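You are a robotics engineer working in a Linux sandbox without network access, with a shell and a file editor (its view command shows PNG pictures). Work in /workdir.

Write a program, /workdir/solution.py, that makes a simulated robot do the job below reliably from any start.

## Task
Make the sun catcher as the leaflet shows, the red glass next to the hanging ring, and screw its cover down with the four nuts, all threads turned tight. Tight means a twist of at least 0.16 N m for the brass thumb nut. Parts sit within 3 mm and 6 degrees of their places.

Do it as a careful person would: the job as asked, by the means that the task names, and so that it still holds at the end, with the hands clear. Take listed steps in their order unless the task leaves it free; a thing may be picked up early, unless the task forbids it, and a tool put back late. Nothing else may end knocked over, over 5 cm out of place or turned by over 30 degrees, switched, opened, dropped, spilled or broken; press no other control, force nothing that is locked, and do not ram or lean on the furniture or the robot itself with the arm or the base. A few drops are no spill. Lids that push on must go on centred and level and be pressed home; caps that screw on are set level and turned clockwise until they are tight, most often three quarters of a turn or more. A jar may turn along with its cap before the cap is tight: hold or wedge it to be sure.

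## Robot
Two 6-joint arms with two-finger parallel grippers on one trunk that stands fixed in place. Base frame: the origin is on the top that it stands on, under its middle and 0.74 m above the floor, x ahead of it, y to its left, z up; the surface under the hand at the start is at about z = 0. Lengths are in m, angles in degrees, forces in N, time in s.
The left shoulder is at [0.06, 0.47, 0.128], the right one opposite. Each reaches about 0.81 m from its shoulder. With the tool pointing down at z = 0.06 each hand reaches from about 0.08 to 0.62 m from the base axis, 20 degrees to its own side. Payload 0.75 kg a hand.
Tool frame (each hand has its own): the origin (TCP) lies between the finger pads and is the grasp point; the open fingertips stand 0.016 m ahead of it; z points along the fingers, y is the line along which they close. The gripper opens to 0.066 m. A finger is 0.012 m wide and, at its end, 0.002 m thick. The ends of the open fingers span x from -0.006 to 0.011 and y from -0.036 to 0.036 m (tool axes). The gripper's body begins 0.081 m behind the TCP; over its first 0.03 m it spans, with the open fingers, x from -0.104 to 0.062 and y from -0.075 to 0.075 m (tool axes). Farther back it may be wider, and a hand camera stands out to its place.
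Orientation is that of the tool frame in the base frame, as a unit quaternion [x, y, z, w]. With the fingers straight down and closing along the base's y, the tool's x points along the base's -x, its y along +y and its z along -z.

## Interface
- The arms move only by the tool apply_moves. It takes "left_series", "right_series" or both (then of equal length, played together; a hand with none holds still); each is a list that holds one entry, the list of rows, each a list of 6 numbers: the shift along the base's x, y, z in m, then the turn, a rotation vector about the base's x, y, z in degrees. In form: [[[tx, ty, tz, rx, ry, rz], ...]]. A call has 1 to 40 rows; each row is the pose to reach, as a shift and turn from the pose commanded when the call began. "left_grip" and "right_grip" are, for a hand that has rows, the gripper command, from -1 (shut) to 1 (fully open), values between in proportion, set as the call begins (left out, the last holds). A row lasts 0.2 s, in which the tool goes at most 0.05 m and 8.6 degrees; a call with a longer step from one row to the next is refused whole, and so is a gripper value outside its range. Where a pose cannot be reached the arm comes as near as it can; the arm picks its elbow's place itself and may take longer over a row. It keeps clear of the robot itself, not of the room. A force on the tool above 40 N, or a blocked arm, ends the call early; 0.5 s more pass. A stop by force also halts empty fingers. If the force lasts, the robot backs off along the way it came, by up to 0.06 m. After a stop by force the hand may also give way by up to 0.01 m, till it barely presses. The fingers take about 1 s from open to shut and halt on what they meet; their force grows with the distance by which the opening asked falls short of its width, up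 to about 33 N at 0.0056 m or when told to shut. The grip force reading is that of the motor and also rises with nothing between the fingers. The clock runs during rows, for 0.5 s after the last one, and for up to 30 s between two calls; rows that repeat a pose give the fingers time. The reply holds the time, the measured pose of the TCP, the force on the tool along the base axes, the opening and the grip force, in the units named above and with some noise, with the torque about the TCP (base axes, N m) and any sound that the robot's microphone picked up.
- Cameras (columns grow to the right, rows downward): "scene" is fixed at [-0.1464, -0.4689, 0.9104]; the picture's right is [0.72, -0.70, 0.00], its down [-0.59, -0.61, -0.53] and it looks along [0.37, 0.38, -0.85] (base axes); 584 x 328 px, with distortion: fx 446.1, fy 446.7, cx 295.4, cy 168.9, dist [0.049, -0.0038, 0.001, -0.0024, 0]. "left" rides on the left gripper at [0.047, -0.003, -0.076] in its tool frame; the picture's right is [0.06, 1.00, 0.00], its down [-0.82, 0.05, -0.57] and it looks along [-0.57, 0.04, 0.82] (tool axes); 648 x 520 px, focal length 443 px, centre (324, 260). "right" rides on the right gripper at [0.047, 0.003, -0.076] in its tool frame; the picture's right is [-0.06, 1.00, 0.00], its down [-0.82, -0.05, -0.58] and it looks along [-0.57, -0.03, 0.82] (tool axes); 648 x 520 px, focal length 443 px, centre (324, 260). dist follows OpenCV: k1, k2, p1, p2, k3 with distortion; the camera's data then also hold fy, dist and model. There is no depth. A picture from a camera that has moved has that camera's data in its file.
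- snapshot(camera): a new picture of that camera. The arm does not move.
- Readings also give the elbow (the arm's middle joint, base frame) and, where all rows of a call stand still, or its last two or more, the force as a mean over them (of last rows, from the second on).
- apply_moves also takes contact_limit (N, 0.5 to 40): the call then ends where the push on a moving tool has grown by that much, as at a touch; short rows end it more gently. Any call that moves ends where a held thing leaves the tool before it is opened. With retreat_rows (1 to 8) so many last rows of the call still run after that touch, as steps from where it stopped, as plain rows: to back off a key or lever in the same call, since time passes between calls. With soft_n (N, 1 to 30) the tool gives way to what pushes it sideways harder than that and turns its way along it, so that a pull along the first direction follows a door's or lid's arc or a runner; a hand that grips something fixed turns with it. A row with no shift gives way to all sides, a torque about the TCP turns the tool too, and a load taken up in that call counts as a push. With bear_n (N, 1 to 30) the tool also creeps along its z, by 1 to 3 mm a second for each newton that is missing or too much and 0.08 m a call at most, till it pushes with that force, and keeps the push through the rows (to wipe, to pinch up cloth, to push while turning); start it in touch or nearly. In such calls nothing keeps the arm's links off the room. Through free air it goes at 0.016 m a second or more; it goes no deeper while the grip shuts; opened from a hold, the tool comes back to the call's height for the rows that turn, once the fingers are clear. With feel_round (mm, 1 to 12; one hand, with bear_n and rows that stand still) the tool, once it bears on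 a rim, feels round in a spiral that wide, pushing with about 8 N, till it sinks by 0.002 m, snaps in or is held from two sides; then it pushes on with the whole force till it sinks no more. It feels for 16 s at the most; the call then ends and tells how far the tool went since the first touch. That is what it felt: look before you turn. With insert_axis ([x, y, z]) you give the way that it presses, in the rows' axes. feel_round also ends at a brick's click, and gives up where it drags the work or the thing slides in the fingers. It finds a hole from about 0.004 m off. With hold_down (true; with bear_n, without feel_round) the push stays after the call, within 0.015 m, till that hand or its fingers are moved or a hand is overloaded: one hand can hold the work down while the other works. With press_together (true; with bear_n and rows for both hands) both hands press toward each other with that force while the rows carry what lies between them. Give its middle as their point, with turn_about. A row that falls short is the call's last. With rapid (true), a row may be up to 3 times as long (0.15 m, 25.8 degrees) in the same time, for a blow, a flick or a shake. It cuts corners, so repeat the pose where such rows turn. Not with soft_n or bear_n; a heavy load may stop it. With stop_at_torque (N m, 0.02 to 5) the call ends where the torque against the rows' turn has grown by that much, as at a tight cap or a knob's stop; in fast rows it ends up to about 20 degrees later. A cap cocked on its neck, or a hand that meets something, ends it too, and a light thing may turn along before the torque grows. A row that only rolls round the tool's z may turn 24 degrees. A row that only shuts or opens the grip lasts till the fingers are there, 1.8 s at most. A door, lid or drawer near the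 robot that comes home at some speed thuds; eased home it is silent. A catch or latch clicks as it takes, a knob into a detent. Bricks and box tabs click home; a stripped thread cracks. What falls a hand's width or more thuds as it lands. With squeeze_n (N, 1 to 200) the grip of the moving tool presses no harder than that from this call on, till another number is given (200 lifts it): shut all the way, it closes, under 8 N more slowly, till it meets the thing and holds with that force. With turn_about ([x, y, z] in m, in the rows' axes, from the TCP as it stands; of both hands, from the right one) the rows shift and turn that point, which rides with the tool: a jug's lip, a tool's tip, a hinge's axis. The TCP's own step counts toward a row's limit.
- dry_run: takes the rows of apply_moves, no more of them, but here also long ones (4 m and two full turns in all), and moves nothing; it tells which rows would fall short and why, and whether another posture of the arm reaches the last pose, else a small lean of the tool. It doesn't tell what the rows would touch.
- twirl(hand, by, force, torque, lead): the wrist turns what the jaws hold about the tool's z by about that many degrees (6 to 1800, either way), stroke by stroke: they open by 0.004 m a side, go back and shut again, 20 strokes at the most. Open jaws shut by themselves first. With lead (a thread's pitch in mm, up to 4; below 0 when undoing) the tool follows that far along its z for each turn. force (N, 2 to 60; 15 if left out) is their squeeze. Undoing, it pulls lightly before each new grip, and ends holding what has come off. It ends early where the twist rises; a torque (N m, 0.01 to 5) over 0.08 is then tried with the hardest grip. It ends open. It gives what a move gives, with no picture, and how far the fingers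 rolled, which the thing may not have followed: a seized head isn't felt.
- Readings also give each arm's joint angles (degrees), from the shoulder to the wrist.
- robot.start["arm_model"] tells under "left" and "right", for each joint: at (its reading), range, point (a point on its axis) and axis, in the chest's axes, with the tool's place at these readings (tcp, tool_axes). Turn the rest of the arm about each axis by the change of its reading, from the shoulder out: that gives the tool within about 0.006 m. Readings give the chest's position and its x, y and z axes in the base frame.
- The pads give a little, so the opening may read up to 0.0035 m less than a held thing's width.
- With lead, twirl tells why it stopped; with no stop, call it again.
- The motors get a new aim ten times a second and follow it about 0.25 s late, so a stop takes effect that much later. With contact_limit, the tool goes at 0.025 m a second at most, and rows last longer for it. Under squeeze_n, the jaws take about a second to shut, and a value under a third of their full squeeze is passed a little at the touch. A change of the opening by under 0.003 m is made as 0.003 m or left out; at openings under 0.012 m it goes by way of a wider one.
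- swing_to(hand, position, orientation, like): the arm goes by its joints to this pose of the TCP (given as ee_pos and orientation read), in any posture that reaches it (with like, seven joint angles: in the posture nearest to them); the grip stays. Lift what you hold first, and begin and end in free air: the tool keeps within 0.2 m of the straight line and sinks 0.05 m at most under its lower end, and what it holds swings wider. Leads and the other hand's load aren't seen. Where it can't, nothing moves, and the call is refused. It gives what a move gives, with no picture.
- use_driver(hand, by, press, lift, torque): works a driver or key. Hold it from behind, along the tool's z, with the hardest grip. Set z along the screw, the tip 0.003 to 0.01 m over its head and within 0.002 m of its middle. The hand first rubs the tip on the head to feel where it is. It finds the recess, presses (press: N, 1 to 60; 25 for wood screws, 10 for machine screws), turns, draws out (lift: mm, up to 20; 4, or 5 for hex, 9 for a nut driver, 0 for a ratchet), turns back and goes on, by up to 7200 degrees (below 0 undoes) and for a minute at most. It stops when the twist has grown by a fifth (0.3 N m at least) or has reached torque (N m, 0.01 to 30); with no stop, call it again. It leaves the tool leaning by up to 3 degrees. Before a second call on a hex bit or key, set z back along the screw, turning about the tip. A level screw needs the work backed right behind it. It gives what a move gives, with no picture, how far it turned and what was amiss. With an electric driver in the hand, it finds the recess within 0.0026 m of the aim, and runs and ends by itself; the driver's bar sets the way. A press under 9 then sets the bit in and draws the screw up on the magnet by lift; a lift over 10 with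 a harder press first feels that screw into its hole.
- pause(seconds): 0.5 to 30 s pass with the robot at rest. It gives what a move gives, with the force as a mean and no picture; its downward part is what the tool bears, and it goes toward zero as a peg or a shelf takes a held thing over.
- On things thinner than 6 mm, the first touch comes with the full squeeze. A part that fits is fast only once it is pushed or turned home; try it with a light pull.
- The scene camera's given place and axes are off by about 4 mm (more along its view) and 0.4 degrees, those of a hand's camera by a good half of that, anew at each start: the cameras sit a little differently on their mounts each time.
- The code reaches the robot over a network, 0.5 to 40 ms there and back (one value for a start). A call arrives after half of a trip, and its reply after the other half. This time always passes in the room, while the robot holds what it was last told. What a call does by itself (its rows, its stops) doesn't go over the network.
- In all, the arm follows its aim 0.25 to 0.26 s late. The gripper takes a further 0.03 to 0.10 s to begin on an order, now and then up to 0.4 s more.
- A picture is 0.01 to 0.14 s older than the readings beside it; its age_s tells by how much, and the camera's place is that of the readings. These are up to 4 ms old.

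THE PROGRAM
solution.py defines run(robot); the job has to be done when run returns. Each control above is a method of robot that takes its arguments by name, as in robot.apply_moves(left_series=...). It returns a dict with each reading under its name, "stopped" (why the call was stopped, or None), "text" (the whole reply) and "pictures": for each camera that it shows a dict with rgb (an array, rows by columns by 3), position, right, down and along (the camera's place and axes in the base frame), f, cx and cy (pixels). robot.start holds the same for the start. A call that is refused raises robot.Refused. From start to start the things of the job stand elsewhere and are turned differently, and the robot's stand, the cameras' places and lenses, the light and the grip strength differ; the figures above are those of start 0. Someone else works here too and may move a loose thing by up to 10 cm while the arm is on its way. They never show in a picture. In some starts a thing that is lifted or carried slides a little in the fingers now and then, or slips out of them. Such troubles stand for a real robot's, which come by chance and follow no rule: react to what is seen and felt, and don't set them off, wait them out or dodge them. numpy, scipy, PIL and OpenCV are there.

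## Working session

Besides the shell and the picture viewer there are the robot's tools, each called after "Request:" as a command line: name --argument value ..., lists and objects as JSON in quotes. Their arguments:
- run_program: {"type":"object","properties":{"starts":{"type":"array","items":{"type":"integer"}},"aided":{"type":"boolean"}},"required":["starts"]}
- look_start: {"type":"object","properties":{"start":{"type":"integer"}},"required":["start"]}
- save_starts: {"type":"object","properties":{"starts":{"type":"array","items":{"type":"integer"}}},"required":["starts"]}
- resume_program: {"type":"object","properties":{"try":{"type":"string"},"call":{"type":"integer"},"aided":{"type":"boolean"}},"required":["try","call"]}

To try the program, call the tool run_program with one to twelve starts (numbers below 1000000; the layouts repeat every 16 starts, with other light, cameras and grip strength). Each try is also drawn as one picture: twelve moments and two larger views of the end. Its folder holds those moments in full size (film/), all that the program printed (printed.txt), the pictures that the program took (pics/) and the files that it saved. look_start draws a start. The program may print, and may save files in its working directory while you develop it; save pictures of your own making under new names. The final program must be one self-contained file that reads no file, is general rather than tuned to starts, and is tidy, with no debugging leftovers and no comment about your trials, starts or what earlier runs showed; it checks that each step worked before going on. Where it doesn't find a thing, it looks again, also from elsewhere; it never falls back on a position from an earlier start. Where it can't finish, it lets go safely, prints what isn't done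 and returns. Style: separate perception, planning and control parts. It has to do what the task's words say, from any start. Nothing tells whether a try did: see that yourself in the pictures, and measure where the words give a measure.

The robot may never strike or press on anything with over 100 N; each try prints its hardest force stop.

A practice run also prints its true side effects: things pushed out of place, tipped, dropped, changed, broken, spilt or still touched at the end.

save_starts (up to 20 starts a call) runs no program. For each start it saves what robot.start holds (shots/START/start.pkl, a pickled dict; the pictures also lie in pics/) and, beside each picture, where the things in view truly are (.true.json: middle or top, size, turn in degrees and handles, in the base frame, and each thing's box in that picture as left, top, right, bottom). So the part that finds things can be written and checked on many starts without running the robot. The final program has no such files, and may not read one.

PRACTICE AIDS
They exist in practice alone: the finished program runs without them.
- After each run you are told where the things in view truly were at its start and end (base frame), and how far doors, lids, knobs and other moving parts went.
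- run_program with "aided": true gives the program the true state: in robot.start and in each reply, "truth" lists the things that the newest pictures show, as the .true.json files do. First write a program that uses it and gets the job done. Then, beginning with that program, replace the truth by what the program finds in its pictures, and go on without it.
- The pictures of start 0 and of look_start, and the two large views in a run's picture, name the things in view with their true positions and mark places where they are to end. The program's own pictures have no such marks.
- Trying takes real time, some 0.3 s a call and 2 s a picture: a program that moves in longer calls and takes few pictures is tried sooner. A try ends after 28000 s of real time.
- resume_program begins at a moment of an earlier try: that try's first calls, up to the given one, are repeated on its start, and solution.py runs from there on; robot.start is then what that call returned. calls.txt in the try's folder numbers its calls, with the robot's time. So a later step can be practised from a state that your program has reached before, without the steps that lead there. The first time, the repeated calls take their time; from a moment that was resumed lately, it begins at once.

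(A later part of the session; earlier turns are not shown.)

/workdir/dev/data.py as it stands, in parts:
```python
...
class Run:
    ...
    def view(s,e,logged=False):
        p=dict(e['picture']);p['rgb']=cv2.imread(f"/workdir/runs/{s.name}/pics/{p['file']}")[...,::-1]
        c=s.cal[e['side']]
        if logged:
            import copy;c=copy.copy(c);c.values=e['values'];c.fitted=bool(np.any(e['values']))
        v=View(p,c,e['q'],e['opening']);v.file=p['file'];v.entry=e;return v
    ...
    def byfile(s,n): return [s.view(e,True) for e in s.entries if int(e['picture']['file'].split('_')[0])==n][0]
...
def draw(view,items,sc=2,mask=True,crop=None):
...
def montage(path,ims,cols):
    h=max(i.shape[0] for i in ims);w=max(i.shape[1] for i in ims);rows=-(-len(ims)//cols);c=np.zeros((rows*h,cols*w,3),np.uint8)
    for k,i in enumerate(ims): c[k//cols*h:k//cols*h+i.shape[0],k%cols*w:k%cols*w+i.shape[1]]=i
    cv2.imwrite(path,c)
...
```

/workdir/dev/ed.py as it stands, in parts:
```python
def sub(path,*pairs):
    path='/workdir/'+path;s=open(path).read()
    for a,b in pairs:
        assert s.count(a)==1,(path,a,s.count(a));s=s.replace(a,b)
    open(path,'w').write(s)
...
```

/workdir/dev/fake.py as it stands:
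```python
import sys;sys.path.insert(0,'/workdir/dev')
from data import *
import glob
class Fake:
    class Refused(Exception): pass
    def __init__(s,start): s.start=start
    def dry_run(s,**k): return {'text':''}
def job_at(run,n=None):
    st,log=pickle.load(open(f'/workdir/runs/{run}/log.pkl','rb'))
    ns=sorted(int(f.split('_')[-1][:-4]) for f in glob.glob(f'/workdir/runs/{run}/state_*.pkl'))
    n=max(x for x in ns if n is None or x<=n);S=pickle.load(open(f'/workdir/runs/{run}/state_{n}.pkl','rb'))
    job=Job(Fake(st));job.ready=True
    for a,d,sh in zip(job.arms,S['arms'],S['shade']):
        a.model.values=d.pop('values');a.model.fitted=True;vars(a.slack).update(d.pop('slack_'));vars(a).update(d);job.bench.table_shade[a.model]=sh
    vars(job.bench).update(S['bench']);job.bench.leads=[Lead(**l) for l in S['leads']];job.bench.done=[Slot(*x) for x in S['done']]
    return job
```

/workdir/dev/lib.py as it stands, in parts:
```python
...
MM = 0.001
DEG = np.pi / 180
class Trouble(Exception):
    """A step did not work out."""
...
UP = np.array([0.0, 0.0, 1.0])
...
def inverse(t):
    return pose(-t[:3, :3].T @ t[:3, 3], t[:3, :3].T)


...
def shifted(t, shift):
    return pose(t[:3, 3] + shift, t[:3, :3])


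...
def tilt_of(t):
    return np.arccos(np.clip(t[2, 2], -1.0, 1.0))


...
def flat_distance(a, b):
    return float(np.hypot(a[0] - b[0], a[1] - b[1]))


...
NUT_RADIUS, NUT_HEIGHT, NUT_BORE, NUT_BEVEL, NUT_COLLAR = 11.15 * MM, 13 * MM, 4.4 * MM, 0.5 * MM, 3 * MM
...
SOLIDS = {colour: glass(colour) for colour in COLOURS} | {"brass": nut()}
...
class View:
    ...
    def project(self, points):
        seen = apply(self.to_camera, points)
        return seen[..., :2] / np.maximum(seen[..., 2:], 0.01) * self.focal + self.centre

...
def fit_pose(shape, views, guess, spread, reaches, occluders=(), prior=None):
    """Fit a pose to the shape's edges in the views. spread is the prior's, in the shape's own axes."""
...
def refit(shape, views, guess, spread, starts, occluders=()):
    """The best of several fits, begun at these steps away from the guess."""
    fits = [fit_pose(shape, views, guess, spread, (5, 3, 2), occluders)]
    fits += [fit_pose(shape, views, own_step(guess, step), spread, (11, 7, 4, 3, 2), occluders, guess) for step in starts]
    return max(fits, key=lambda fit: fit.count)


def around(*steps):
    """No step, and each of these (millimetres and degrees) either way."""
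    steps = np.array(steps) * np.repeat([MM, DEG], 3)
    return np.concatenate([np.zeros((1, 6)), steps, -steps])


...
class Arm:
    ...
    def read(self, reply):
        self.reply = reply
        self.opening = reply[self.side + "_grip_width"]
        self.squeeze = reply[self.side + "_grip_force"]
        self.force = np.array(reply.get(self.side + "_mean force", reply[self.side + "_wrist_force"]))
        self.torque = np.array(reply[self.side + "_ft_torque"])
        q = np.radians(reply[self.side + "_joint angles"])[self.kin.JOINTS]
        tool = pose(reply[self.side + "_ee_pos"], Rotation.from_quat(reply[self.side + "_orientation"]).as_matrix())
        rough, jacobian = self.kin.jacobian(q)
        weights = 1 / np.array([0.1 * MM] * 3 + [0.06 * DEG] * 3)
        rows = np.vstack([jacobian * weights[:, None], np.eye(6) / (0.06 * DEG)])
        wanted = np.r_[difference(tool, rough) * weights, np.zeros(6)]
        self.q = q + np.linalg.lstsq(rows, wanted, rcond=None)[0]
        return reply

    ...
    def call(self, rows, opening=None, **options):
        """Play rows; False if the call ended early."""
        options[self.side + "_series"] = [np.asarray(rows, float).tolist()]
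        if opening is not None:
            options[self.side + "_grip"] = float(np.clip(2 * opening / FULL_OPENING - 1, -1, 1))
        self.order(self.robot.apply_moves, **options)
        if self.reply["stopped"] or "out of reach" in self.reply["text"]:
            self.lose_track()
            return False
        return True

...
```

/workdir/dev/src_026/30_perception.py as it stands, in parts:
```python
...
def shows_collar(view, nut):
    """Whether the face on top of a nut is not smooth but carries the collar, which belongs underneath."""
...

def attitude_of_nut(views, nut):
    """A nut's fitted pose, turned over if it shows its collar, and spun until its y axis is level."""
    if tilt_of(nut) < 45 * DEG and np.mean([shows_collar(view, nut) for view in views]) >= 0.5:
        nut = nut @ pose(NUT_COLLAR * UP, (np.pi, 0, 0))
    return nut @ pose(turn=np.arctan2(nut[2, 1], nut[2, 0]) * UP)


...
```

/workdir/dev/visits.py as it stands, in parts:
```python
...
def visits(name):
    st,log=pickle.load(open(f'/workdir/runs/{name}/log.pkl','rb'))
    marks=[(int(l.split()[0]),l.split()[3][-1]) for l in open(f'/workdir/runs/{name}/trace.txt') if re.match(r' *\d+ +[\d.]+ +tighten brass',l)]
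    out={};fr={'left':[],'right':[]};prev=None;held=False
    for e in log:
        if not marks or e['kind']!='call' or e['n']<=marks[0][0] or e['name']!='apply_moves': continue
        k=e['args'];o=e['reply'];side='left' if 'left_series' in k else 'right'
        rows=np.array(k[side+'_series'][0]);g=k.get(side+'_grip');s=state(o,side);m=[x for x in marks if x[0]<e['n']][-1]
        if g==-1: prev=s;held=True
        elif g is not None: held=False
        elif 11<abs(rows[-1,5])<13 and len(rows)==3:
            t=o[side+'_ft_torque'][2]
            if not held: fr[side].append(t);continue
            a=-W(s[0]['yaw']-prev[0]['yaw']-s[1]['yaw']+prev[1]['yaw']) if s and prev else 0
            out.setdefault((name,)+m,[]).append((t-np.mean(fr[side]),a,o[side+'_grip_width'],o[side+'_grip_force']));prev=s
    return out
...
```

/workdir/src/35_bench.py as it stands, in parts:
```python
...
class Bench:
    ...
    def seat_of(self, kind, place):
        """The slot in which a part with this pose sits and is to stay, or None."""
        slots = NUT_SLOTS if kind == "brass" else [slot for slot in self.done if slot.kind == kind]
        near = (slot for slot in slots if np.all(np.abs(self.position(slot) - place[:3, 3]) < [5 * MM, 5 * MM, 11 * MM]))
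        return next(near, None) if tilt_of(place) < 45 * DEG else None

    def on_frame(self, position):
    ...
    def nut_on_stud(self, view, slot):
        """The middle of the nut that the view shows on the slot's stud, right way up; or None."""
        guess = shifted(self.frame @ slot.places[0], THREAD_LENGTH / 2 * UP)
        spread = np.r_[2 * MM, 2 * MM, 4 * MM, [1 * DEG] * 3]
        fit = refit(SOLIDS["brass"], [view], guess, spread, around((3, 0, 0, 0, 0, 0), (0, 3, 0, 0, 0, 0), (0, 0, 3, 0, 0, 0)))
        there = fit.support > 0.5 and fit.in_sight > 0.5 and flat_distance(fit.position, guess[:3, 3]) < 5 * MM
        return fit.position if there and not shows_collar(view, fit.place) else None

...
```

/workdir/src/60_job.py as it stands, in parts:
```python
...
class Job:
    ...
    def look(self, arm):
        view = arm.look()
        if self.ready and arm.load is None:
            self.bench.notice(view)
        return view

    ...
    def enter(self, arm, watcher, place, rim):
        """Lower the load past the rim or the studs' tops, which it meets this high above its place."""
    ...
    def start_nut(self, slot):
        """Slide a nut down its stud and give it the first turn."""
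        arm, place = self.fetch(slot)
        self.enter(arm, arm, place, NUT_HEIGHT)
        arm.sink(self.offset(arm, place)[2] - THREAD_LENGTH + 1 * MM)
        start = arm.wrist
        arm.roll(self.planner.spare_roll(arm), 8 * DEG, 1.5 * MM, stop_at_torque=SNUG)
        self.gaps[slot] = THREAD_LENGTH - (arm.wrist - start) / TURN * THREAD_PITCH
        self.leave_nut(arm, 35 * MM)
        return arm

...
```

```bash
cd /workdir; cp -r src dev/src_028; T=runs/028_start49/trace.txt; n=$(grep -n "start_nut brass1" $T | head -1 | cut -d: -f1); tail -n +$n $T | cut -c1-230 | head -90
```

```text
 692  921.3  start_nut brass1
 692  921.3    seek brass1
 692  921.3      examine L brass (184 274 12)
 698  928.7        find_solid #749 #752 -> fit([184 274 7 y-0 t2] s0.91 v1.00 n160) 
 698  928.7        attitude_of_nut  -> [184 274 7 y-83 t2] 
 698  928.7      = [184 274 7 y-83 t2] 
 698  928.7    = L [184 274 7 y-83 t2] 
 698  928.7    take L brass1 [184 274 7 y-83 t2]
 700  930.2      grip L 0.033 -> 33.0 
 700  930.2      grasp L -> w 22 pitch -2 lean 0 room 55 stretch 232 stops 2 
 702  931.9      refit #756 -> <-0.2 0.5 -0.2|-0.8 0.5 0.0> s0.88 v1.00 
 704  932.9      settle L -> True [ 0.1 -0.8 -0. ] 
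 705  934.3      settle L -> True [ 0.3  0.3 -0.3] 
 706  935.4      grip L 0.000 -> 21.5 
 707  937.1      refit #761 -> <0.1 -0.5 -0.2|-0.2 -0.1 -0.3> s0.87 v0.75 
 707  937.1    bring L brass1 L
 707  937.1    set_down L (431 -31 33)
 707  937.1      resting_attitude  -> [0 0 7 y30 t0] 
 712  944.0      press L ->  F[ 0. -2.  5.] 
 713  945.9      grip L 0.033 -> 32.3 
 714  947.5    seek brass1
 714  947.5      examine R brass (230 -30 7)
 722  960.0        find_solid #774 #777 -> fit([229 -28 7 y15 t1] s0.94 v1.00 n163) 
 722  960.0        attitude_of_nut  -> [229 -28 7 y-83 t1] 
 722  960.0      = [229 -28 7 y-83 t1] 
 722  960.0    = R [229 -28 7 y-83 t1] 
 722  960.0    take R brass1 [229 -28 7 y-83 t1]
 724  961.5      grip R 0.033 -> 33.0 
 724  961.5      grasp R -> w 22 pitch 1 lean 0 room 60 stretch 474 stops 2 
 726  963.2      refit #781 -> <0.6 0.0 1.4|-0.8 2.1 -1.0> s0.95 v1.00 
 728  964.2      settle R -> True [ 0.6 -1.1 -0. ] 
 729  965.5      settle R -> True [-0.3 -0.4 -0.4] 
 730  966.7      grip R 0.000 -> 21.8 
 731  968.4      refit #786 -> <-0.1 0.3 -0.4|0.0 0.5 -0.5> s0.89 v0.75 
 731  968.4    bring R brass1 R
 734  972.5      refit #789 -> <0.0 -0.0 -0.0|1.1 -3.2 -0.4> s0.85 v0.75 
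 734  972.5      track #789 True <-1.6 2.3 -0.2|0.1 -0.2 0.3>
 734  972.5    = [-59 59 22 y15 t0] 
 734  972.5    enter R R [-59 59 22 y15 t0] 0.013
 736  973.8      refit #791 -> <0.1 0.1 0.1|0.2 -0.2 1.6> s0.90 v0.74 
 736  973.8      offset R -> <-0.7 -0.5 15.5|-0.3 0.0 1.4> 
 738  974.9      refit #793 -> <0.0 -0.0 0.1|-1.5 2.8 -0.3> s0.84 v0.76 
 738  974.9      offset R -> <-0.0 0.8 15.8|2.5 -2.2 -0.6> 
 740  976.1      offset R -> <-0.3 1.3 13.2|0.5 -0.4 -0.1> 
 741  979.6      press R -> : [0.0012, 0.0012, -0.0056] | stopped in row 3 (right hand): it sank and bears again, or is held from two sides; the commanded pose is now the measured one F[-3. -2.  8.] 
 741  979.6      offset R -> <1.2 2.7 7.3|0.9 -0.5 0.1> 
 741  979.6    offset R -> <1.2 2.7 7.3|0.9 -0.5 0.1> 
 743  989.7    roll  -> 160 False q6 165 tw 0.10 gf 29  ver [365  26  24] y-87 t0 nut [427 -28  48] y-128 t3 
 744  991.1    grip R 0.042 -> 42.2 
 745  992.4  = R 
 745  992.4  confirm brass1 R
 745  992.4    track #800 True <2.7 2.3 -0.2|-0.1 0.3 1.0>
 745  992.4    refit #800 -> <-0.4 -0.8 9.2|3.4 -2.5 0.2> s0.50 v1.00 
 745  992.4    sits #800 brass1 -> False 
 749  999.5    refit #804 -> <-1.0 0.7 -0.7|-1.9 1.5 0.2> s0.60 v1.00 
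 749  999.5    sits #804 brass1 -> True 
 749  999.5  = True 
 749  999.5  DONE brass1 state 750 [369 30 12 y-175 t0]
 749  999.5  run_down brass1
 752 1006.1    refit #808 -> <-1.8 -0.2 8.0|0.3 -1.8 0.5> s0.49 v1.00 
 752 1006.1    find_frame (370 30 12)
 758 1016.8      find_plate #814 -> fit([369 29 27 y5 t0] s0.94 v0.97 n547) 
 761 1019.0      find_plate #817 -> fit([369 29 27 y5 t0] s0.93 v0.76 n650) 
 761 1019.0    confirm brass1 None
 766 1026.3      refit #822 -> <-0.7 1.2 0.1|-1.5 2.4 0.2> s0.62 v1.00 
 766 1026.3      sits #822 brass1 -> True 
 766 1026.3    = True 
 766 1026.3    DONE brass1 state 767 [370 30 12 y-175 t0]
 766 1026.3    !! grip_nut the nut was not where it was expected
 766 1026.3  !! run_down the nut was not where it was expected
 766 1026.3  recover 
 766 1026.3  run_down brass1
 769 1032.9    refit #825 -> <-0.9 0.8 5.9|1.1 -2.7 0.0> s0.47 v1.00 
 769 1032.9    find_frame (370 30 12)
 775 1043.8      find_plate #831 -> fit([369 29 27 y5 t0] s0.93 v0.97 n542) 
 778 1046.0      find_plate #834 -> fit([370 29 27 y5 t0] s0.91 v0.76 n633) 
 778 1046.0    confirm brass1 None
 783 1053.3      refit #839 -> <-0.3 1.4 0.4|-1.2 2.1 -0.0> s0.59 v1.00 
 783 1053.3      sits #839 brass1 -> True 
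 783 1053.3    = True 
 783 1053.3    DONE brass1 state 784 [369 30 12 y-175 t0]
 783 1053.3    !! grip_nut the nut was not where it was expected
 783 1053.3  !! run_down the nut was not where it was expected
 783 1053.3  recover 
 783 1053.3  run_down brass1
 786 1060.0    refit #843 -> <-1.9 -0.3 8.0|-0.3 -2.9 0.0> s0.47 v1.00 
 786 1060.0    find_frame (370 30 12)
 792 1070.6      find_plate #849 -> fit([369 29 27 y5 t0] s0.93 v0.97 n542) 
 795 1072.8      find_plate #852 -> fit([370 29 27 y5 t0] s0.93 v0.76 n647) 
 795 1072.8    confirm brass1 None
```

```bash
cd /workdir; cat > /tmp/a.py <<'E'
import sys;sys.path.insert(0,'/workdir/dev')
from fake import *
r=Run('028_start49');job=job_at('028_start49',760)
ims=[]
for n in (793,800,804,808,822,825):
    v=r.byfile(n)
    f=[e for e in r.log if e['kind']=='fit' and e['files'][0]==v.file][0]
    c=v.project(f['place'][:3,3])
    ims.append(draw(v,[],3,False,(c,65)))
    ims.append(draw(v,[(SOLIDS['brass'],f['place'])],3,True,(c,65)))
    print(n,[(np.round(np.array(t['centre'])*1e3),t['tilt']) for t in v.entry['truth'] if 'nut' in t['name'] and t['centre'][1]<0 and t['centre'][0]>.4],(f['place'][:3,3]*1e3).round(1))
montage('/workdir/dev/a.png',ims,4)
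E
python /tmp/a.py; python /workdir/dev/series.py 028_start49 736 752 | cut -c1-170
```

```text
793 [(array([427., -28.,  48.]), 3)] [429.3 -26.8  48.9]
800 [(array([429., -26.,  41.]), 24)] [433.5 -23.4  44.9]
804 [(array([429., -26.,  41.]), 24)] [433.9 -24.5  35.8]
808 [(array([429., -26.,  41.]), 24)] [435.2 -23.4  44.1]
822 [(array([429., -26.,  41.]), 24)] [433.9 -24.8  36.6]
825 [(array([429., -26.,  41.]), 24)] [434.3 -24.4  42.2]
736 r t974   39*8|   .  |   .  |   .   c [365  26  24] -87 0 r-2 w22 F [14 18 -1] T-0.10
738 r t975   41*8| -78 4|   .  |   .   c [365  26  24] -87 0 r2 w22 F [ 2  3 -2] T0.09
740 r t976   40*5|   .  |   .  |   .   c [365  26  24] -87 0 r-0 w22 F [-14 -16   2] T-0.09
741 r t980   32*1|   .  |   .  |   .   c [365  26  24] -87 0 r-0 w22 F [6 8 3] T-0.08
742 r t981   32*1|   .  |   .  |   .   c [365  26  24] -87 0 r-0 w22 F [8 9 8] T0.04
743 r t990 -167*1|   .  |   .  |   .   c [367  28  24] -85 0 r159 w22 F [ 0 -2  6] T0.10
744 r t991 -167*1|   .  |   .  |   .   c [367  28  24] -85 0 r-0 w42 F [-3 -3  2] T0.10
745 r t992 -167*1|   .  |   .  |   .   c [367  28  24] -85 0 r-0 w42 F [-10 -14  -4] T-0.06
748 r t993 -167*1|   .  |   .  |   .   c [367  28  24] -85 0  w42 F [ -9 -11  -3] T-0.04
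749 r t1000 -167*1|   .  |   .  |   .   c [367  28  24] -85 0 r-163 w66 F [ 2  3 -2] T-0.06
752 r t1006 -167*1| -78 4|   .  |   .   c [367  28  24] -85 0 r-167 w42 F [-13 -16  -2] T-0.05
```

View /workdir/dev/a.png

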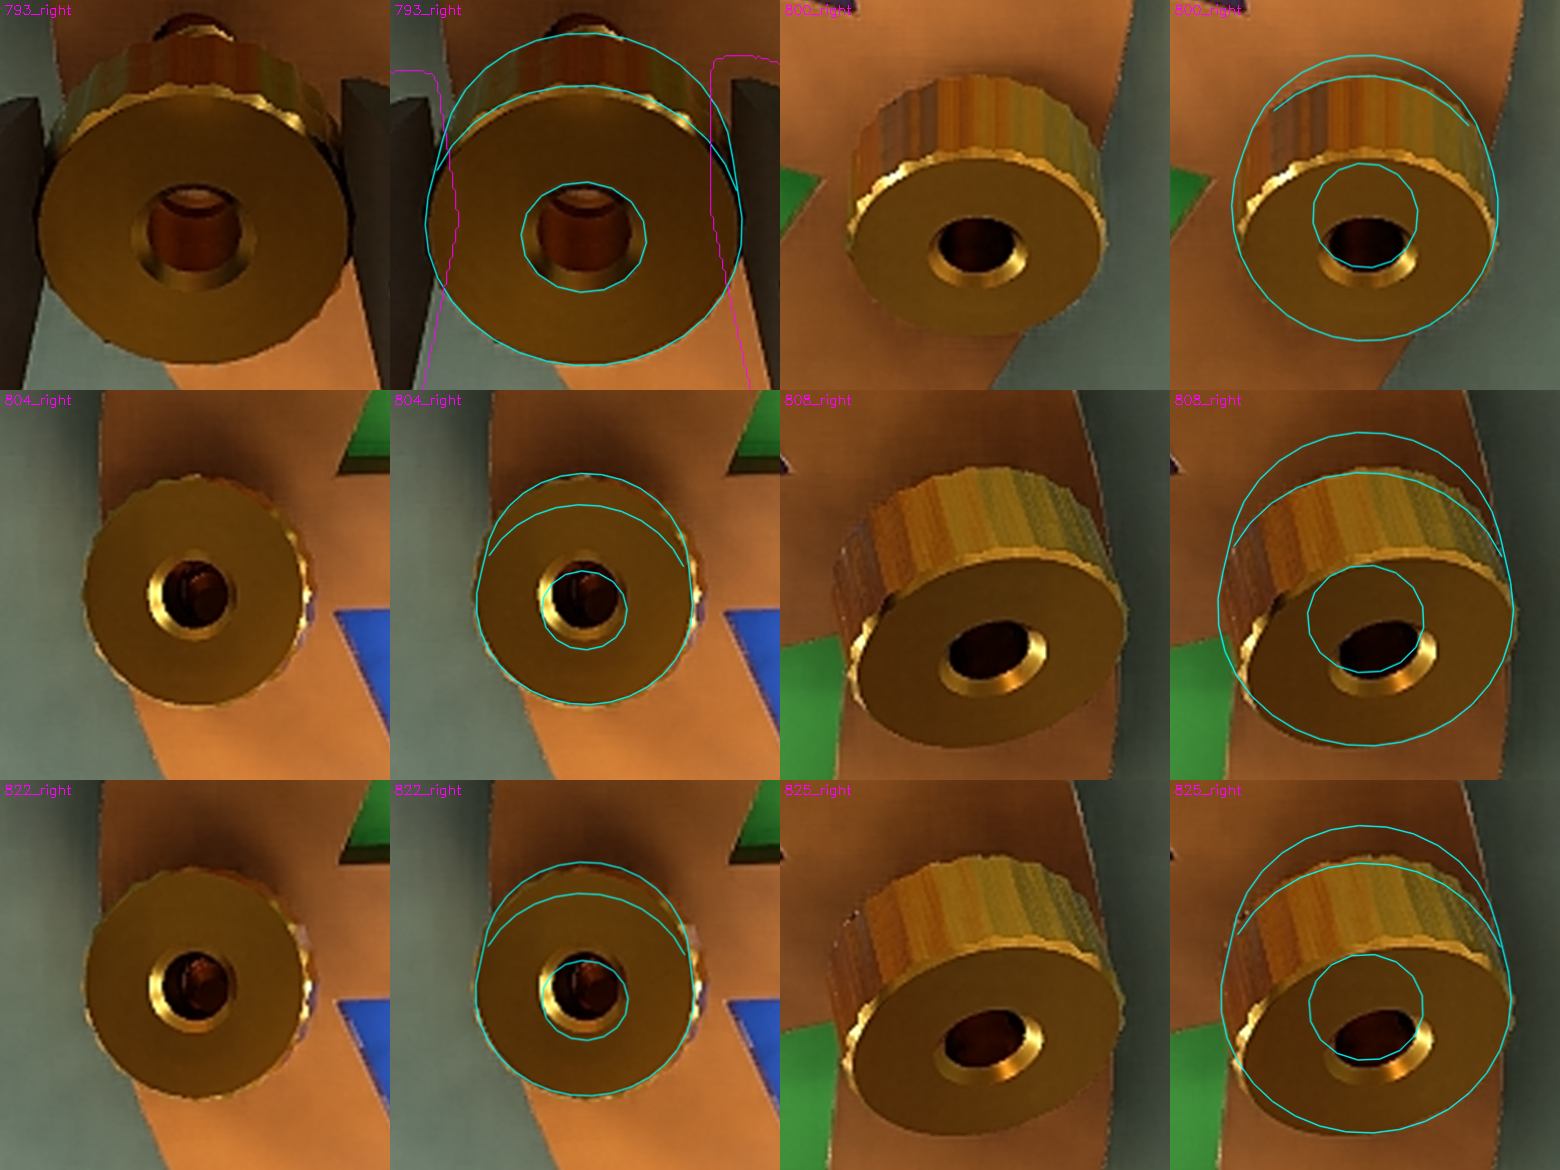

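```bash
cd /workdir; cat > /tmp/d.py <<'E'
import sys,glob;sys.path.insert(0,'/workdir/dev')
from fake import *
rows=[]
for name in sys.argv[1:]:
    r=Run(name);byf={e['picture']['file']:e for e in r.entries}
    for f in r.log:
        if f['kind']!='fit' or f['shape']!=['brass'] or len(f['files'])!=1: continue
        g=f['guess']
        if not(abs(g[2,3]-0.0365)<0.002 and tilt_of(g)<1*DEG): continue
        v=r.view(byf[f['files'][0]],True)
        if v.opening<0.03: continue
        up=fit_pose(SOLIDS['brass'],[v],f['place'],np.r_[2*MM,2*MM,4*MM,[1*DEG]*3],(2,))
        T=[t for t in v.entry['truth'] or [] if 'nut' in t['name'] and flat_distance(t['centre'],g[:3,3])<0.015]
        t0=time.process_time()
        ti=refit(SOLIDS['brass'],[v],shifted(g,3*MM*UP),np.r_[[3*MM]*3,[20*DEG]*3],around((0,0,0,20,0,0),(0,0,0,0,20,0)))
        rows.append((name[-2:],v.file[:4],T[0]['tilt'] if T else -1,up.support,up.count,ti.support,ti.count,tilt_of(ti.place)/DEG,time.process_time()-t0))
pickle.dump(rows,open('/tmp/rows_%s.pkl'%sys.argv[1],'wb'))
E
python /tmp/d.py 028_start49 028_start46 028_start32 028_start35 028_start36 028_start44 & python /tmp/d.py 028_start45 028_start47 028_start48 028_start50 028_start51 028_start52; wait
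python - <<'E'
import pickle,glob,numpy as np
R=sum((pickle.load(open(f,'rb')) for f in glob.glob('/tmp/rows_028*.pkl')),[])
good=[r for r in R if 0<=r[2]<8];bad=[r for r in R if r[2]>=8];none=[r for r in R if r[2]<0]
print(len(good),len(bad),len(none),'cpu',np.mean([r[-1] for r in R]))
print('upright support pct',np.percentile([r[3] for r in good],[0,1,5,25,50]).round(2))
print('tilt pct',np.percentile([r[7] for r in good],[50,90,99,100]).round(1))
F=lambda r:'%s %s true%d up %.2f/%d tilted %.2f/%d %.0f'%r[:8]
print('good with tilt>10');[print(' ',F(r)) for r in sorted(good,key=lambda r:r[3]-r[5]) if r[7]>10][:12]
print('bad');[print(' ',F(r)) for r in bad]
print('low');[print(' ',F(r)) for r in good+none if r[3]<.55]
E
```

```text
544 16 2 cpu 0.047861731286476854
upright support pct [0.58 0.63 0.68 0.77 0.83]
tilt pct [ 2.  24.7 29.5 31.1]
good with tilt>10
  35 994_ true0 up 0.61/81 tilted 0.56/67 26
  32 538_ true0 up 0.58/83 tilted 0.50/62 26
  51 667_ true0 up 0.70/85 tilted 0.61/63 25
  47 575_ true0 up 0.72/86 tilted 0.62/65 29
  46 1004 true0 up 0.79/107 tilted 0.69/73 14
  48 1057 true0 up 0.83/102 tilted 0.73/70 16
  32 574_ true0 up 0.64/87 tilted 0.53/63 26
  46 484_ true0 up 0.79/101 tilted 0.68/74 25
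  35 1002 true0 up 0.66/87 tilted 0.55/62 24
  32 1120 true0 up 0.66/85 tilted 0.55/59 23
  50 719_ true0 up 0.75/103 tilted 0.64/68 19
  32 583_ true0 up 0.62/85 tilted 0.50/60 26
  44 927_ true0 up 0.77/99 tilted 0.64/65 15
  51 574_ true0 up 0.69/81 tilted 0.57/59 23
  48 900_ true0 up 0.80/99 tilted 0.68/72 19
  35 1219 true0 up 0.69/83 tilted 0.56/54 22
  51 1192 true0 up 0.79/99 tilted 0.66/68 29
  47 751_ true0 up 0.68/89 tilted 0.55/58 25
  47 742_ true0 up 0.71/95 tilted 0.57/58 25
  46 494_ true0 up 0.88/102 tilted 0.74/67 18
  32 920_ true0 up 0.71/102 tilted 0.56/61 23
  48 1114 true0 up 0.86/107 tilted 0.72/69 16
  44 547_ true0 up 0.84/103 tilted 0.70/67 22
  47 864_ true0 up 0.79/98 tilted 0.64/65 25
  35 629_ true0 up 0.78/92 tilted 0.63/65 27
  47 583_ true0 up 0.78/102 tilted 0.63/63 24
  45 738_ true0 up 0.87/104 tilted 0.72/70 23
  44 966_ true0 up 0.87/104 tilted 0.71/65 22
  45 646_ true0 up 0.84/115 tilted 0.69/72 17
  51 894_ true0 up 0.77/104 tilted 0.62/74 24
  44 724_ true0 up 0.76/99 tilted 0.60/65 25
  44 650_ true0 up 0.79/93 tilted 0.63/63 27
  35 1070 true0 up 0.70/84 tilted 0.54/52 22
  50 926_ true0 up 0.80/100 tilted 0.64/63 22
  36 509_ true0 up 0.77/112 tilted 0.60/74 30
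  35 1161 true0 up 0.72/87 tilted 0.56/58 26
  35 854_ true0 up 0.73/97 tilted 0.57/56 24
  45 948_ true0 up 0.85/105 tilted 0.68/67 25
  51 877_ true0 up 0.77/103 tilted 0.60/69 25
  36 809_ true0 up 0.86/109 tilted 0.68/66 24
  50 539_ true0 up 0.83/109 tilted 0.65/70 25
  51 1135 true0 up 0.75/95 tilted 0.58/61 25
  47 1108 true0 up 0.69/86 tilted 0.51/52 20
  35 985_ true0 up 0.73/97 tilted 0.54/62 25
  32 601_ true0 up 0.66/91 tilted 0.47/50 17
  32 929_ true0 up 0.73/97 tilted 0.54/61 24
  35 977_ true0 up 0.76/103 tilted 0.57/68 26
  50 810_ true0 up 0.89/110 tilted 0.70/66 21
  32 592_ true0 up 0.69/89 tilted 0.50/58 18
  51 902_ true0 up 0.75/101 tilted 0.55/62 24
  46 504_ true0 up 0.86/112 tilted 0.67/66 20
  44 716_ true0 up 0.80/108 tilted 0.60/70 30
  47 556_ true0 up 0.77/99 tilted 0.58/64 28
  48 527_ true0 up 0.82/111 tilted 0.62/68 22
  48 995_ true0 up 0.85/106 tilted 0.66/63 16
  50 528_ true0 up 0.92/120 tilted 0.72/71 21
  44 556_ true0 up 0.88/117 tilted 0.68/68 29
  45 1075 true0 up 0.87/111 tilted 0.67/65 17
  45 728_ true0 up 0.84/116 tilted 0.64/77 27
  44 733_ true0 up 0.86/106 tilted 0.66/67 28
  51 675_ true0 up 0.74/102 tilted 0.53/60 26
  50 548_ true0 up 0.86/117 tilted 0.65/67 18
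  44 742_ true0 up 0.82/105 tilted 0.61/67 26
  35 649_ true0 up 0.80/98 tilted 0.59/62 27
  50 822_ true0 up 0.84/108 tilted 0.62/68 26
  44 539_ true0 up 0.86/115 tilted 0.64/65 24
  52 805_ true0 up 0.81/110 tilted 0.60/69 30
  46 822_ true0 up 0.79/106 tilted 0.57/62 19
  35 740_ true0 up 0.77/101 tilted 0.55/59 25
  50 860_ true0 up 0.88/114 tilted 0.66/65 15
  35 862_ true0 up 0.73/95 tilted 0.50/50 23
  46 946_ true0 up 0.83/102 tilted 0.60/63 29
  50 568_ true0 up 0.88/118 tilted 0.65/67 21
  50 710_ true0 up 0.78/111 tilted 0.55/69 12
  44 840_ true0 up 0.83/101 tilted 0.59/67 10
  47 995_ true0 up 0.75/96 tilted 0.51/52 23
  46 1137 true0 up 0.85/104 tilted 0.61/64 26
  45 855_ true0 up 0.85/106 tilted 0.61/64 26
  52 956_ true0 up 0.86/109 tilted 0.62/60 23
  32 557_ true0 up 0.75/105 tilted 0.51/59 25
  45 711_ true0 up 0.81/113 tilted 0.57/69 28
  36 854_ true0 up 0.88/118 tilted 0.64/65 24
  36 817_ true0 up 0.88/125 tilted 0.64/68 22
  44 659_ true0 up 0.83/110 tilted 0.58/64 25
  45 719_ true0 up 0.82/116 tilted 0.56/70 26
  32 549_ true0 up 0.77/101 tilted 0.51/61 30
  50 961_ true0 up 0.86/111 tilted 0.60/59 25
  52 687_ true0 up 0.79/113 tilted 0.53/67 25
  36 1022 true0 up 0.87/115 tilted 0.61/61 20
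  52 678_ true0 up 0.80/117 tilted 0.53/68 26
  36 878_ true0 up 0.87/117 tilted 0.61/62 25
  52 1046 true0 up 0.86/111 tilted 0.59/61 14
  48 908_ true0 up 0.86/117 tilted 0.59/68 29
  51 885_ true0 up 0.81/110 tilted 0.54/65 28
  50 557_ true0 up 0.88/127 tilted 0.60/65 24
  35 1093 true0 up 0.79/97 tilted 0.51/50 26
  32 566_ true0 up 0.75/104 tilted 0.46/58 28
  35 1039 true0 up 0.77/95 tilted 0.47/57 13
  51 1476 true0 up 0.85/107 tilted 0.56/54 12
  51 583_ true0 up 0.77/107 tilted 0.47/62 11
  36 501_ true0 up 0.88/120 tilted 0.58/67 30
  47 566_ true0 up 0.83/113 tilted 0.53/63 29
  45 818_ true0 up 0.86/120 tilted 0.56/60 24
  36 903_ true0 up 0.88/122 tilted 0.57/59 25
  47 546_ true0 up 0.78/107 tilted 0.47/56 28
  50 702_ true0 up 0.82/116 tilted 0.50/64 28
  52 599_ true0 up 0.86/119 tilted 0.53/65 26
  35 749_ true0 up 0.83/115 tilted 0.50/62 27
  44 950_ true0 up 0.85/112 tilted 0.52/55 21
  52 526_ true0 up 0.90/132 tilted 0.57/63 22
  52 509_ true0 up 0.85/127 tilted 0.50/63 28
  46 1059 true0 up 0.90/87 tilted 0.53/41 31
bad
  49 800_ true24 up 0.47/56 tilted 0.85/100 22
  49 804_ true24 up 0.56/56 tilted 0.90/74 16
  49 808_ true24 up 0.45/61 tilted 0.60/64 18
  49 822_ true24 up 0.59/60 tilted 0.88/71 18
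  49 825_ true24 up 0.46/62 tilted 0.49/60 12
  49 839_ true24 up 0.57/58 tilted 0.94/77 19
  49 843_ true24 up 0.51/70 tilted 0.58/61 18
  49 857_ true24 up 0.56/57 tilted 0.93/77 18
  49 860_ true24 up 0.50/68 tilted 0.51/62 23
  49 874_ true24 up 0.62/63 tilted 0.91/75 18
  49 877_ true24 up 0.50/68 tilted 0.52/63 12
  49 892_ true24 up 0.59/60 tilted 0.93/77 19
  49 895_ true24 up 0.47/65 tilted 0.61/65 18
  49 909_ true24 up 0.60/61 tilted 0.92/76 17
  49 912_ true24 up 0.42/57 tilted 0.48/61 10
  49 927_ true24 up 0.65/66 tilted 0.93/77 19
low
  46 1093 true-1 up 0.18/26 tilted 0.20/25 20
  46 1164 true-1 up 0.18/26 tilted 0.17/23 7
```

```bash
cd /workdir; T=runs/028_start46/trace.txt; grep -n "neither hand reaches" -B60 $T | grep -E "bring|set_down|take|examine |grasp|refit|!!|dry" | cut -c1-170 | tail -32; echo; grep -n "not where it was expected" -B12 $T | cut -c1-170 | head -36
```

```text
602- 627  886.9      examine L brass (140 100 9)
603- 633  895.9        refit #681 #684 -> <0.0 0.0 -0.6|0.2 0.2 40.5> s0.81 v1.00 
604- 633  895.9        refit #681 #684 -> <-0.1 -0.0 0.9|-0.4 -0.5 -2.2> s0.83 v1.00 
609- 633  895.9    take L brass1 [137 100 2 y73 t157]
611- 635  897.5      grasp L -> w 22 pitch 11 lean 146 room 24 stretch 383 stops 2 
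612- 637  900.3      refit #688 -> <-1.0 -0.9 -1.6|0.2 -3.9 -0.2> s0.86 v1.00 
616- 642  905.4      refit #693 -> <0.1 0.8 -1.0|-4.0 -1.6 -0.3> s0.89 v0.65 
617- 642  905.4    bring L brass1 L
618- 642  905.4    set_down L (203 87 33)
623- 649  915.2      examine L brass (150 150 12)
624- 655  922.0        refit #704 #707 -> <-0.3 0.2 0.2|-0.8 10.7 -4.2> s0.84 v1.00 
625- 655  922.0        refit #704 #707 -> <-0.0 0.0 -0.0|-0.0 0.2 0.5> s0.84 v1.00 
630- 655  922.0    take L brass1 [149 145 7 y83 t178]
632- 657  923.6      grasp L -> w 22 pitch -42 lean 138 room 14 stretch 334 stops 2 
633- 659  929.9      refit #711 -> <-2.2 -1.7 0.3|-0.7 -1.8 1.6> s0.90 v1.00 
637- 664  935.0      refit #716 -> <-1.7 -2.9 0.5|2.3 0.0 -0.6> s0.90 v0.62 
638- 664  935.0    bring L brass1 L
639- 664  935.0    set_down L (203 87 33)
644- 671  945.3      examine L brass (140 100 12)
649- 677  954.1    take L brass1 [140 108 11 y27 t89]
651- 679  955.5      grasp L -> w 22 pitch -11 lean 78 room 35 stretch 370 stops 2 
652- 681  962.2      refit #733 -> <-0.7 0.1 -1.9|0.9 -0.4 1.9> s0.80 v1.00 
656- 687  968.0      refit #740 -> <-0.6 1.8 -0.8|-0.0 0.6 -0.6> s0.73 v0.70 
657- 687  968.0    bring L brass1 L
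658- 687  968.0    set_down L (203 87 33)
662: 695  982.7  !! start_nut neither hand reaches its place

909-1025 1513.5  DONE brass1 state 1025 [253 44 13 y-21 t0]
910-1025 1513.5  tighten brass3
911-1032 1523.5    track #1093 False <0.0 0.0 0.0|0.0 0.0 0.0>
912-1032 1523.5    refit #1093 -> <-1.3 -3.7 8.2|0.6 0.3 -0.0> s0.17 v1.00 
913-1032 1523.5    find_frame (253 44 13)
914-1037 1530.4      find_plate #1098 -> fit([241 41 28 y15 t0] s0.95 v0.96 n540) 
915-1040 1532.5      find_plate #1101 -> fit([242 41 27 y15 t0] s0.90 v0.76 n609) 
916-1040 1532.5    confirm brass3 None
917-1045 1539.6      refit #1106 -> <0.2 -0.4 -2.0|-1.0 0.8 0.3> s0.95 v1.00 
918-1045 1539.6      sits #1106 brass3 -> True 
919-1045 1539.6    = True 
920-1045 1539.6    DONE brass3 state 1046 [241 40 11 y-29 t0]
921:1045 1539.6    !! grip_nut the nut was not where it was expected
922:1045 1539.6  !! tighten the nut was not where it was expected
--
962-1095 1596.0  DONE brass1 state 1095 [244 42 13 y-30 t0]
963-1095 1596.0  tighten brass3
964-1102 1605.9    track #1164 False <0.0 0.0 0.0|0.0 0.0 0.0>
965-1102 1605.9    refit #1164 -> <0.0 -5.7 8.7|0.2 0.6 0.1> s0.18 v1.00 
966-1102 1605.9    find_frame (244 42 13)
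967-1107 1612.8      find_plate #1169 -> fit([230 41 28 y4 t0] s0.94 v0.96 n538) 
968-1110 1614.9      find_plate #1172 -> fit([231 40 27 y4 t0] s0.92 v0.78 n631) 
969-1110 1614.9    confirm brass3 None
970-1115 1622.0      refit #1177 -> <0.5 -0.3 -2.0|-1.1 0.8 0.2> s0.95 v1.00 
971-1115 1622.0      sits #1177 brass3 -> True 
972-1115 1622.0    = True 
973-1115 1622.0    DONE brass3 state 1116 [230 39 12 y-40 t0]
974:1115 1622.0    !! grip_nut the nut was not where it was expected
975:1115 1622.0  !! tighten the nut was not where it was expected
```

```bash
cd /workdir; python - <<'E'
import sys;sys.path.insert(0,'dev')
from ed import *
sub('src/30_perception.py',('''def attitude_of_nut(views, nut):''','''COCKED = 12 * DEG


def fit_nut(view, guess):
    """The pose of a nut on a stud: upright, unless a cocked one fits much better."""
    shifts, tilts = around((3, 0, 0, 0, 0, 0), (0, 3, 0, 0, 0, 0), (0, 0, 3, 0, 0, 0)), around((0, 0, 0, 20, 0, 0), (0, 0, 0, 0, 20, 0))
    upright = refit(SOLIDS["brass"], [view], guess, np.r_[2 * MM, 2 * MM, 4 * MM, [1 * DEG] * 3], shifts)
    cocked = refit(SOLIDS["brass"], [view], shifted(guess, 3 * MM * UP), np.r_[[3 * MM] * 3, [20 * DEG] * 3], tilts)
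    return cocked if tilt_of(cocked.place) > COCKED and cocked.support > upright.support + 0.1 else upright


def attitude_of_nut(views, nut):'''))
sub('src/35_bench.py',('''        spread = np.r_[2 * MM, 2 * MM, 4 * MM, [1 * DEG] * 3]
        fit = refit(SOLIDS["brass"], [view], guess, spread, around((3, 0, 0, 0, 0, 0), (0, 3, 0, 0, 0, 0), (0, 0, 3, 0, 0, 0)))
''','''        fit = fit_nut(view, guess)
'''),('''if there and not shows_collar(view, fit.place) else None''','''if there and tilt_of(fit.place) < COCKED and not shows_collar(view, fit.place) else None'''),
('''on the slot's stud, right way up; or None''','''on the slot's stud, level and right way up; or None'''),
('''        return next(near, None) if tilt_of(place) < 45 * DEG else None
''','''        seat = next(near, None)
        return seat if tilt_of(place) < (45 * DEG if seat in self.done else COCKED) else None
'''))
sub('src/60_job.py',('''        self.enter(arm, arm, place, NUT_HEIGHT)
''','''        self.enter(arm, arm, place, NUT_HEIGHT)
        seen = fit_nut(arm.look(), arm.tool @ arm.load.held).place
        if tilt_of(seen) > COCKED:
            arm.load.held = inverse(arm.tool) @ seen
            raise Trouble("the nut is cocked on its stud")
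'''))
E
python dev/build.py dev/x_trace.py
T=runs/028_start46/trace.txt; n=$(grep -n "start_nut brass1" $T | head -1 | cut -d: -f1); tail -n +$n $T | grep -vE "settle|grip L|grip R" | cut -c1-150 | head -62
```

```text
 556  788.0  start_nut brass1
 556  788.0    seek brass1
 556  788.0      examine L brass (68 336 12)
 562  799.8        find_solid #608 #611 -> fit([72 338 6 y-4 t2] s0.99 v1.00 n78) 
 562  799.8        attitude_of_nut  -> [72 338 9 y139 t178] 
 562  799.8      = [72 338 9 y139 t178] 
 562  799.8    = L [72 338 9 y139 t178] 
 562  799.8    take L brass1 [72 338 9 y139 t178]
 564  801.2      grasp L -> w 22 pitch 32 lean 146 room 19 stretch 140 stops 2 
 566  805.9      refit #615 -> <1.0 3.9 1.2|-0.3 -4.9 0.0> s0.99 v1.00 
 571  811.0      refit #620 -> <-0.4 1.0 0.4|-0.1 -2.2 -0.4> s0.98 v0.65 
 571  811.0    bring L brass1 L
 571  811.0    set_down L (203 87 33)
 571  811.0      resting_attitude  -> [0 0 12 y179 t107] 
 576  818.7      press L ->  F[-0. -2.  3.] 
 578  821.3    seek brass1
 578  821.3      examine L brass (150 110 12)
 584  828.0        refit #630 #634 -> <0.1 -0.0 -0.0|0.0 0.0 -0.4> s0.72 v1.00 
 584  828.0        refit #630 #634 -> <0.6 -0.3 -0.2|-0.1 0.2 -5.1> s0.70 v1.00 
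 584  828.0        find_solid #630 #634 -> fit([150 112 10 y81 t89] s0.70 v1.00 n114) 
 584  828.0        attitude_of_nut  -> [150 112 10 y-89 t89] 
 584  828.0      = [150 112 10 y-89 t89] 
 584  828.0    = L [150 112 10 y-89 t89] 
 584  828.0    take L brass1 [150 112 10 y-89 t89]
 586  829.6      grasp L -> w 22 pitch -35 lean 54 room 31 stretch 363 stops 2 
 588  833.6      refit #638 -> <2.9 1.4 -0.4|0.2 0.6 -0.4> s0.95 v1.00 
 595  840.3      refit #645 -> <-0.4 -0.2 0.2|-0.2 -3.0 0.2> s0.93 v0.73 
 595  840.3    bring L brass1 L
 595  840.3    set_down L (203 87 33)
 595  840.3      resting_attitude  -> [0 0 9 y0 t23] 
 600  848.4      press L ->  F[ 0. -2.  3.] 
 602  851.0    seek brass1
 602  851.0      examine L brass (140 150 9)
 608  859.6        refit #655 #658 -> <0.2 -0.1 -0.0|0.6 0.0 4.0> s0.71 v1.00 
 608  859.6        refit #655 #658 -> <-1.6 0.6 -0.1|-1.7 -5.0 -0.4> s0.55 v1.00 
 608  859.6        find_solid #655 #658 -> fit([157 141 15 y81 t84] s0.55 v1.00 n91) 
 611  864.8        refit #655 #658 #661 -> <-0.1 0.1 0.1|1.2 -1.5 4.1> s0.63 v1.00 
 611  864.8        refit #655 #658 #661 -> <0.1 -0.1 0.4|-0.5 3.9 2.2> s0.64 v1.00 
 611  864.8        find_solid #655 #658 #661 -> fit([158 141 13 y107 t93] s0.64 v1.00 n129) 
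 611  864.8        attitude_of_nut  -> [158 141 13 y-98 t93] 
 611  864.8      = [158 141 13 y-98 t93] 
 611  864.8    = L [158 141 13 y-98 t93] 
 611  864.8    take L brass1 [158 141 13 y-98 t93]
 613  866.4      grasp L -> w 22 pitch -39 lean 54 room 27 stretch 337 stops 2 
 615  869.6      refit #665 -> <0.1 2.9 -3.0|-1.3 4.3 0.4> s0.86 v1.00 
 620  875.2      refit #671 -> <-1.1 -1.1 -0.4|-1.6 -3.3 -0.6> s0.75 v0.72 
 620  875.2    bring L brass1 L
 620  875.2    set_down L (203 87 33)
 620  875.2      resting_attitude  -> [0 0 9 y-1 t23] 
 625  884.3      press L ->  F[0. 1. 3.] 
 627  886.9    seek brass1
 627  886.9      examine L brass (140 100 9)
 633  895.9        refit #681 #684 -> <0.0 0.0 -0.6|0.2 0.2 40.5> s0.81 v1.00 
 633  895.9        refit #681 #684 -> <-0.1 -0.0 0.9|-0.4 -0.5 -2.2> s0.83 v1.00 
 633  895.9        find_solid #681 #684 -> fit([136 99 -1 y23 t23] s0.83 v1.00 n111) 
 633  895.9        attitude_of_nut  -> [137 100 2 y73 t157] 
 633  895.9      = [137 100 2 y73 t157] 
 633  895.9    = L [137 100 2 y73 t157] 
 633  895.9    take L brass1 [137 100 2 y73 t157]
 635  897.5      grasp L -> w 22 pitch 11 lean 146 room 24 stretch 383 stops 2 
 637  900.3      refit #688 -> <-1.0 -0.9 -1.6|0.2 -3.9 -0.2> s0.86 v1.00 
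 642  905.4      refit #693 -> <0.1 0.8 -1.0|-4.0 -1.6 -0.3> s0.89 v0.65 
```

```bash
cd /workdir; python dev/series.py 028_start46 1076 1096 | cut -c1-150; T=runs/028_start49/trace.txt; grep -n "no such part" -B200 $T | sed -n '/seat_glass blue4/,$p' | grep -vE "settle|grip L|grip R" | cut -c1-140 | head -50
```

```text
1077 l t1576  -47 3| -10 3|-157 4|  64*3 c [241  40  24] -120 0 r-1 w43 F [-1 -1  3] T-0.06
1078 l t1576  -47 3| -10 3|-157 4|  64*3 c [241  40  24] -120 0 r0 w43 F [-2 11  0] T-0.09
1079 l t1578  -47 3| -10 3|-157 4|  64*3 c [241  40  24] -120 0 r-0 w22 F [0 0 1] T-0.09
1080 l t1579  -47 3| -10 3|-157 4|  65*3 c [241  40  24] -120 0 r12 w22 F [-3 10  0] T0.41
1081 l t1580  -47 3| -10 3|-157 4|  65*3 c [241  40  24] -120 0 r-0 w42 F [0 1 1] T0.10
1082 l t1581  -47 3| -10 3|-157 4|  65*3 c [241  40  24] -120 0 r-0 w42 F [ 0  1 -5] T0.08
1084 l t1582  -47 3| -10 3|-157 4|  65*3 c [241  40  24] -120 0  w42 F [ 0 -1  0] T0.00
1085 l t1585  -47 3| -10 3|-157*4|  65 3 c [241  40  24] -120 0 r-48 w42 F [ 3 -9 -2] T-0.08
1086 l t1586  -47 3| -10 3|-157*4|  65 3 c [241  40  24] -120 0 r12 w42 F [ 4 -9 -2] T0.15
1087 l t1587  -47 3| -10 3|-157*4|  65 3 c [241  40  24] -120 0 r12 w42 F [  4 -10  -2] T0.13
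1089 l t1589  -47 3| -10 3|-157*4|  65 3 c [241  40  24] -120 0 r-1 w42 F [-2  3  2] T0.07
1090 l t1590  -47 3| -10 3|-157*4|  65 3 c [241  40  24] -120 0 r0 w42 F [-3  6 -2] T-0.01
1091 l t1591  -47 3| -10 3|-157*4|  65 3 c [241  40  24] -120 0 r-0 w22 F [0 2 1] T-0.06
1092 l t1592  -47 3|  -9 3|-156*4|  65 3 c [241  41  24] -120 0 r12 w22 F [-2  4  1] T0.34
1093 l t1593  -48 3| -10 3|-156*4|  65 3 c [230  39  24] -131 0 r12 w22 F [-1  4  0] T0.37
1094 l t1595  -48 3| -10 3|-156*4|  65 3 c [230  39  24] -131 0 r-0 w42 F [-1  2 -2] T0.10
1095 l t1596  -48 3| -10 3|-156*4|  65 3 c [230  39  24] -131 0 r-0 w42 F [ 0  2 -5] T-0.02
212- 244  264.1  seat_glass blue4
213- 244  264.1    seek blue4
214- 244  264.1      examine R blue (114 -350 12)
215- 251  272.9      !! examine the right arm was stopped: out of reach
216: 311  343.9    !! seek no such part is to be seen
217: 311  343.9  !! seat_glass no such part is to be seen
```

```bash
cd /workdir; cat > /tmp/a.py <<'E'
import sys,glob;sys.path.insert(0,'/workdir/dev')
from fake import *
for name in sorted(x.split('/')[-1] for x in glob.glob('/workdir/runs/028_*')+glob.glob('/workdir/runs/026_*')):
    st,log=pickle.load(open(f'/workdir/runs/{name}/log.pkl','rb'))
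    for e in log:
        if e['kind']=='call' and e['name']=='apply_moves' and 'out of reach' in e['reply']['text']:
            k=e['args'];side='left' if 'left_series' in k else 'right';t=e['reply']['text'];i=t.index('out of reach')
            print(name,e['n'],side,len(k[side+'_series'][0]),np.round(e['reply'][side+'_ee_pos'],3),np.round(e['reply'][side+'_joint angles']),t[max(0,i-60):i+150].replace('\n',' '))
r=Run('028_start46');ims=[]
for n in (608,611,615,620,630,634,655,658):
    v=r.byfile(n)
    T=min([t for t in v.entry['truth'] if 'nut' in t['name']],key=lambda t:np.linalg.norm(v.project(np.array(t['centre']))-v.centre))
    print(n,np.round(np.array(T['centre'])*1e3),T['tilt'])
    ims.append(draw(v,[],3,False,(v.project(np.array(T['centre'])),55)))
montage('/workdir/dev/a.png',ims,4)
E
python /tmp/a.py
```

```text
028_start49 251 right 23 [ 0.15 -0.35  0.09] [ 50. -18.   0. 139.   3.  78. -89.] .2, -89.2] right_elbow: [0.039, -0.4958, 0.4319] right hand out of reach, approached as far as the arm can: row 13 (row 13: the arm would meet the robot's body; short by 0.002 m and 6.0 degrees) right joints al
028_start51 275 right 4 [ 0.14 -0.34  0.03] [ 90. -11.   0. 152. -27.  61.  -4.] , 61.4, -3.8] right_elbow: [0.06, -0.469, 0.434] right hand out of reach, approached as far as the arm can: row 4 (row 4: the arm would meet the robot's body; short by 0.004 m and 0.0 degrees) right joints allo
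028_start51 276 right 5 [ 0.14 -0.34  0.03] [ 90. -11.   0. 152. -27.  61.  -4.] , 61.4, -3.8] right_elbow: [0.06, -0.469, 0.434] right hand out of reach, approached as far as the arm can: row 1 (row 1: the arm would meet the robot's body; short by 0.003 m and 0.0 degrees) right joints allo
028_start51 657 left 4 [ 0.35 -0.04  0.09] [  59.   61.    0.   16.    5.  102. -161.] 02.4, -160.8] left_elbow: [0.2102, 0.2211, 0.222] left hand out of reach, approached as far as the arm can: row 4 (row 4: the arm is stretched; short by 0.011 m and 0.0 degrees) right_ee_pos: [0.3007, -0.3357, 
608 [ 67. 333.   7.] 0
611 [ 67. 333.   7.] 0
615 [ 67. 333.   7.] 0
620 [ 67. 331.  55.] 0
630 [147. 110.  12.] 90
634 [147. 110.  12.] 90
655 [156. 139.  12.] 90
658 [156. 139.  12.] 90
```

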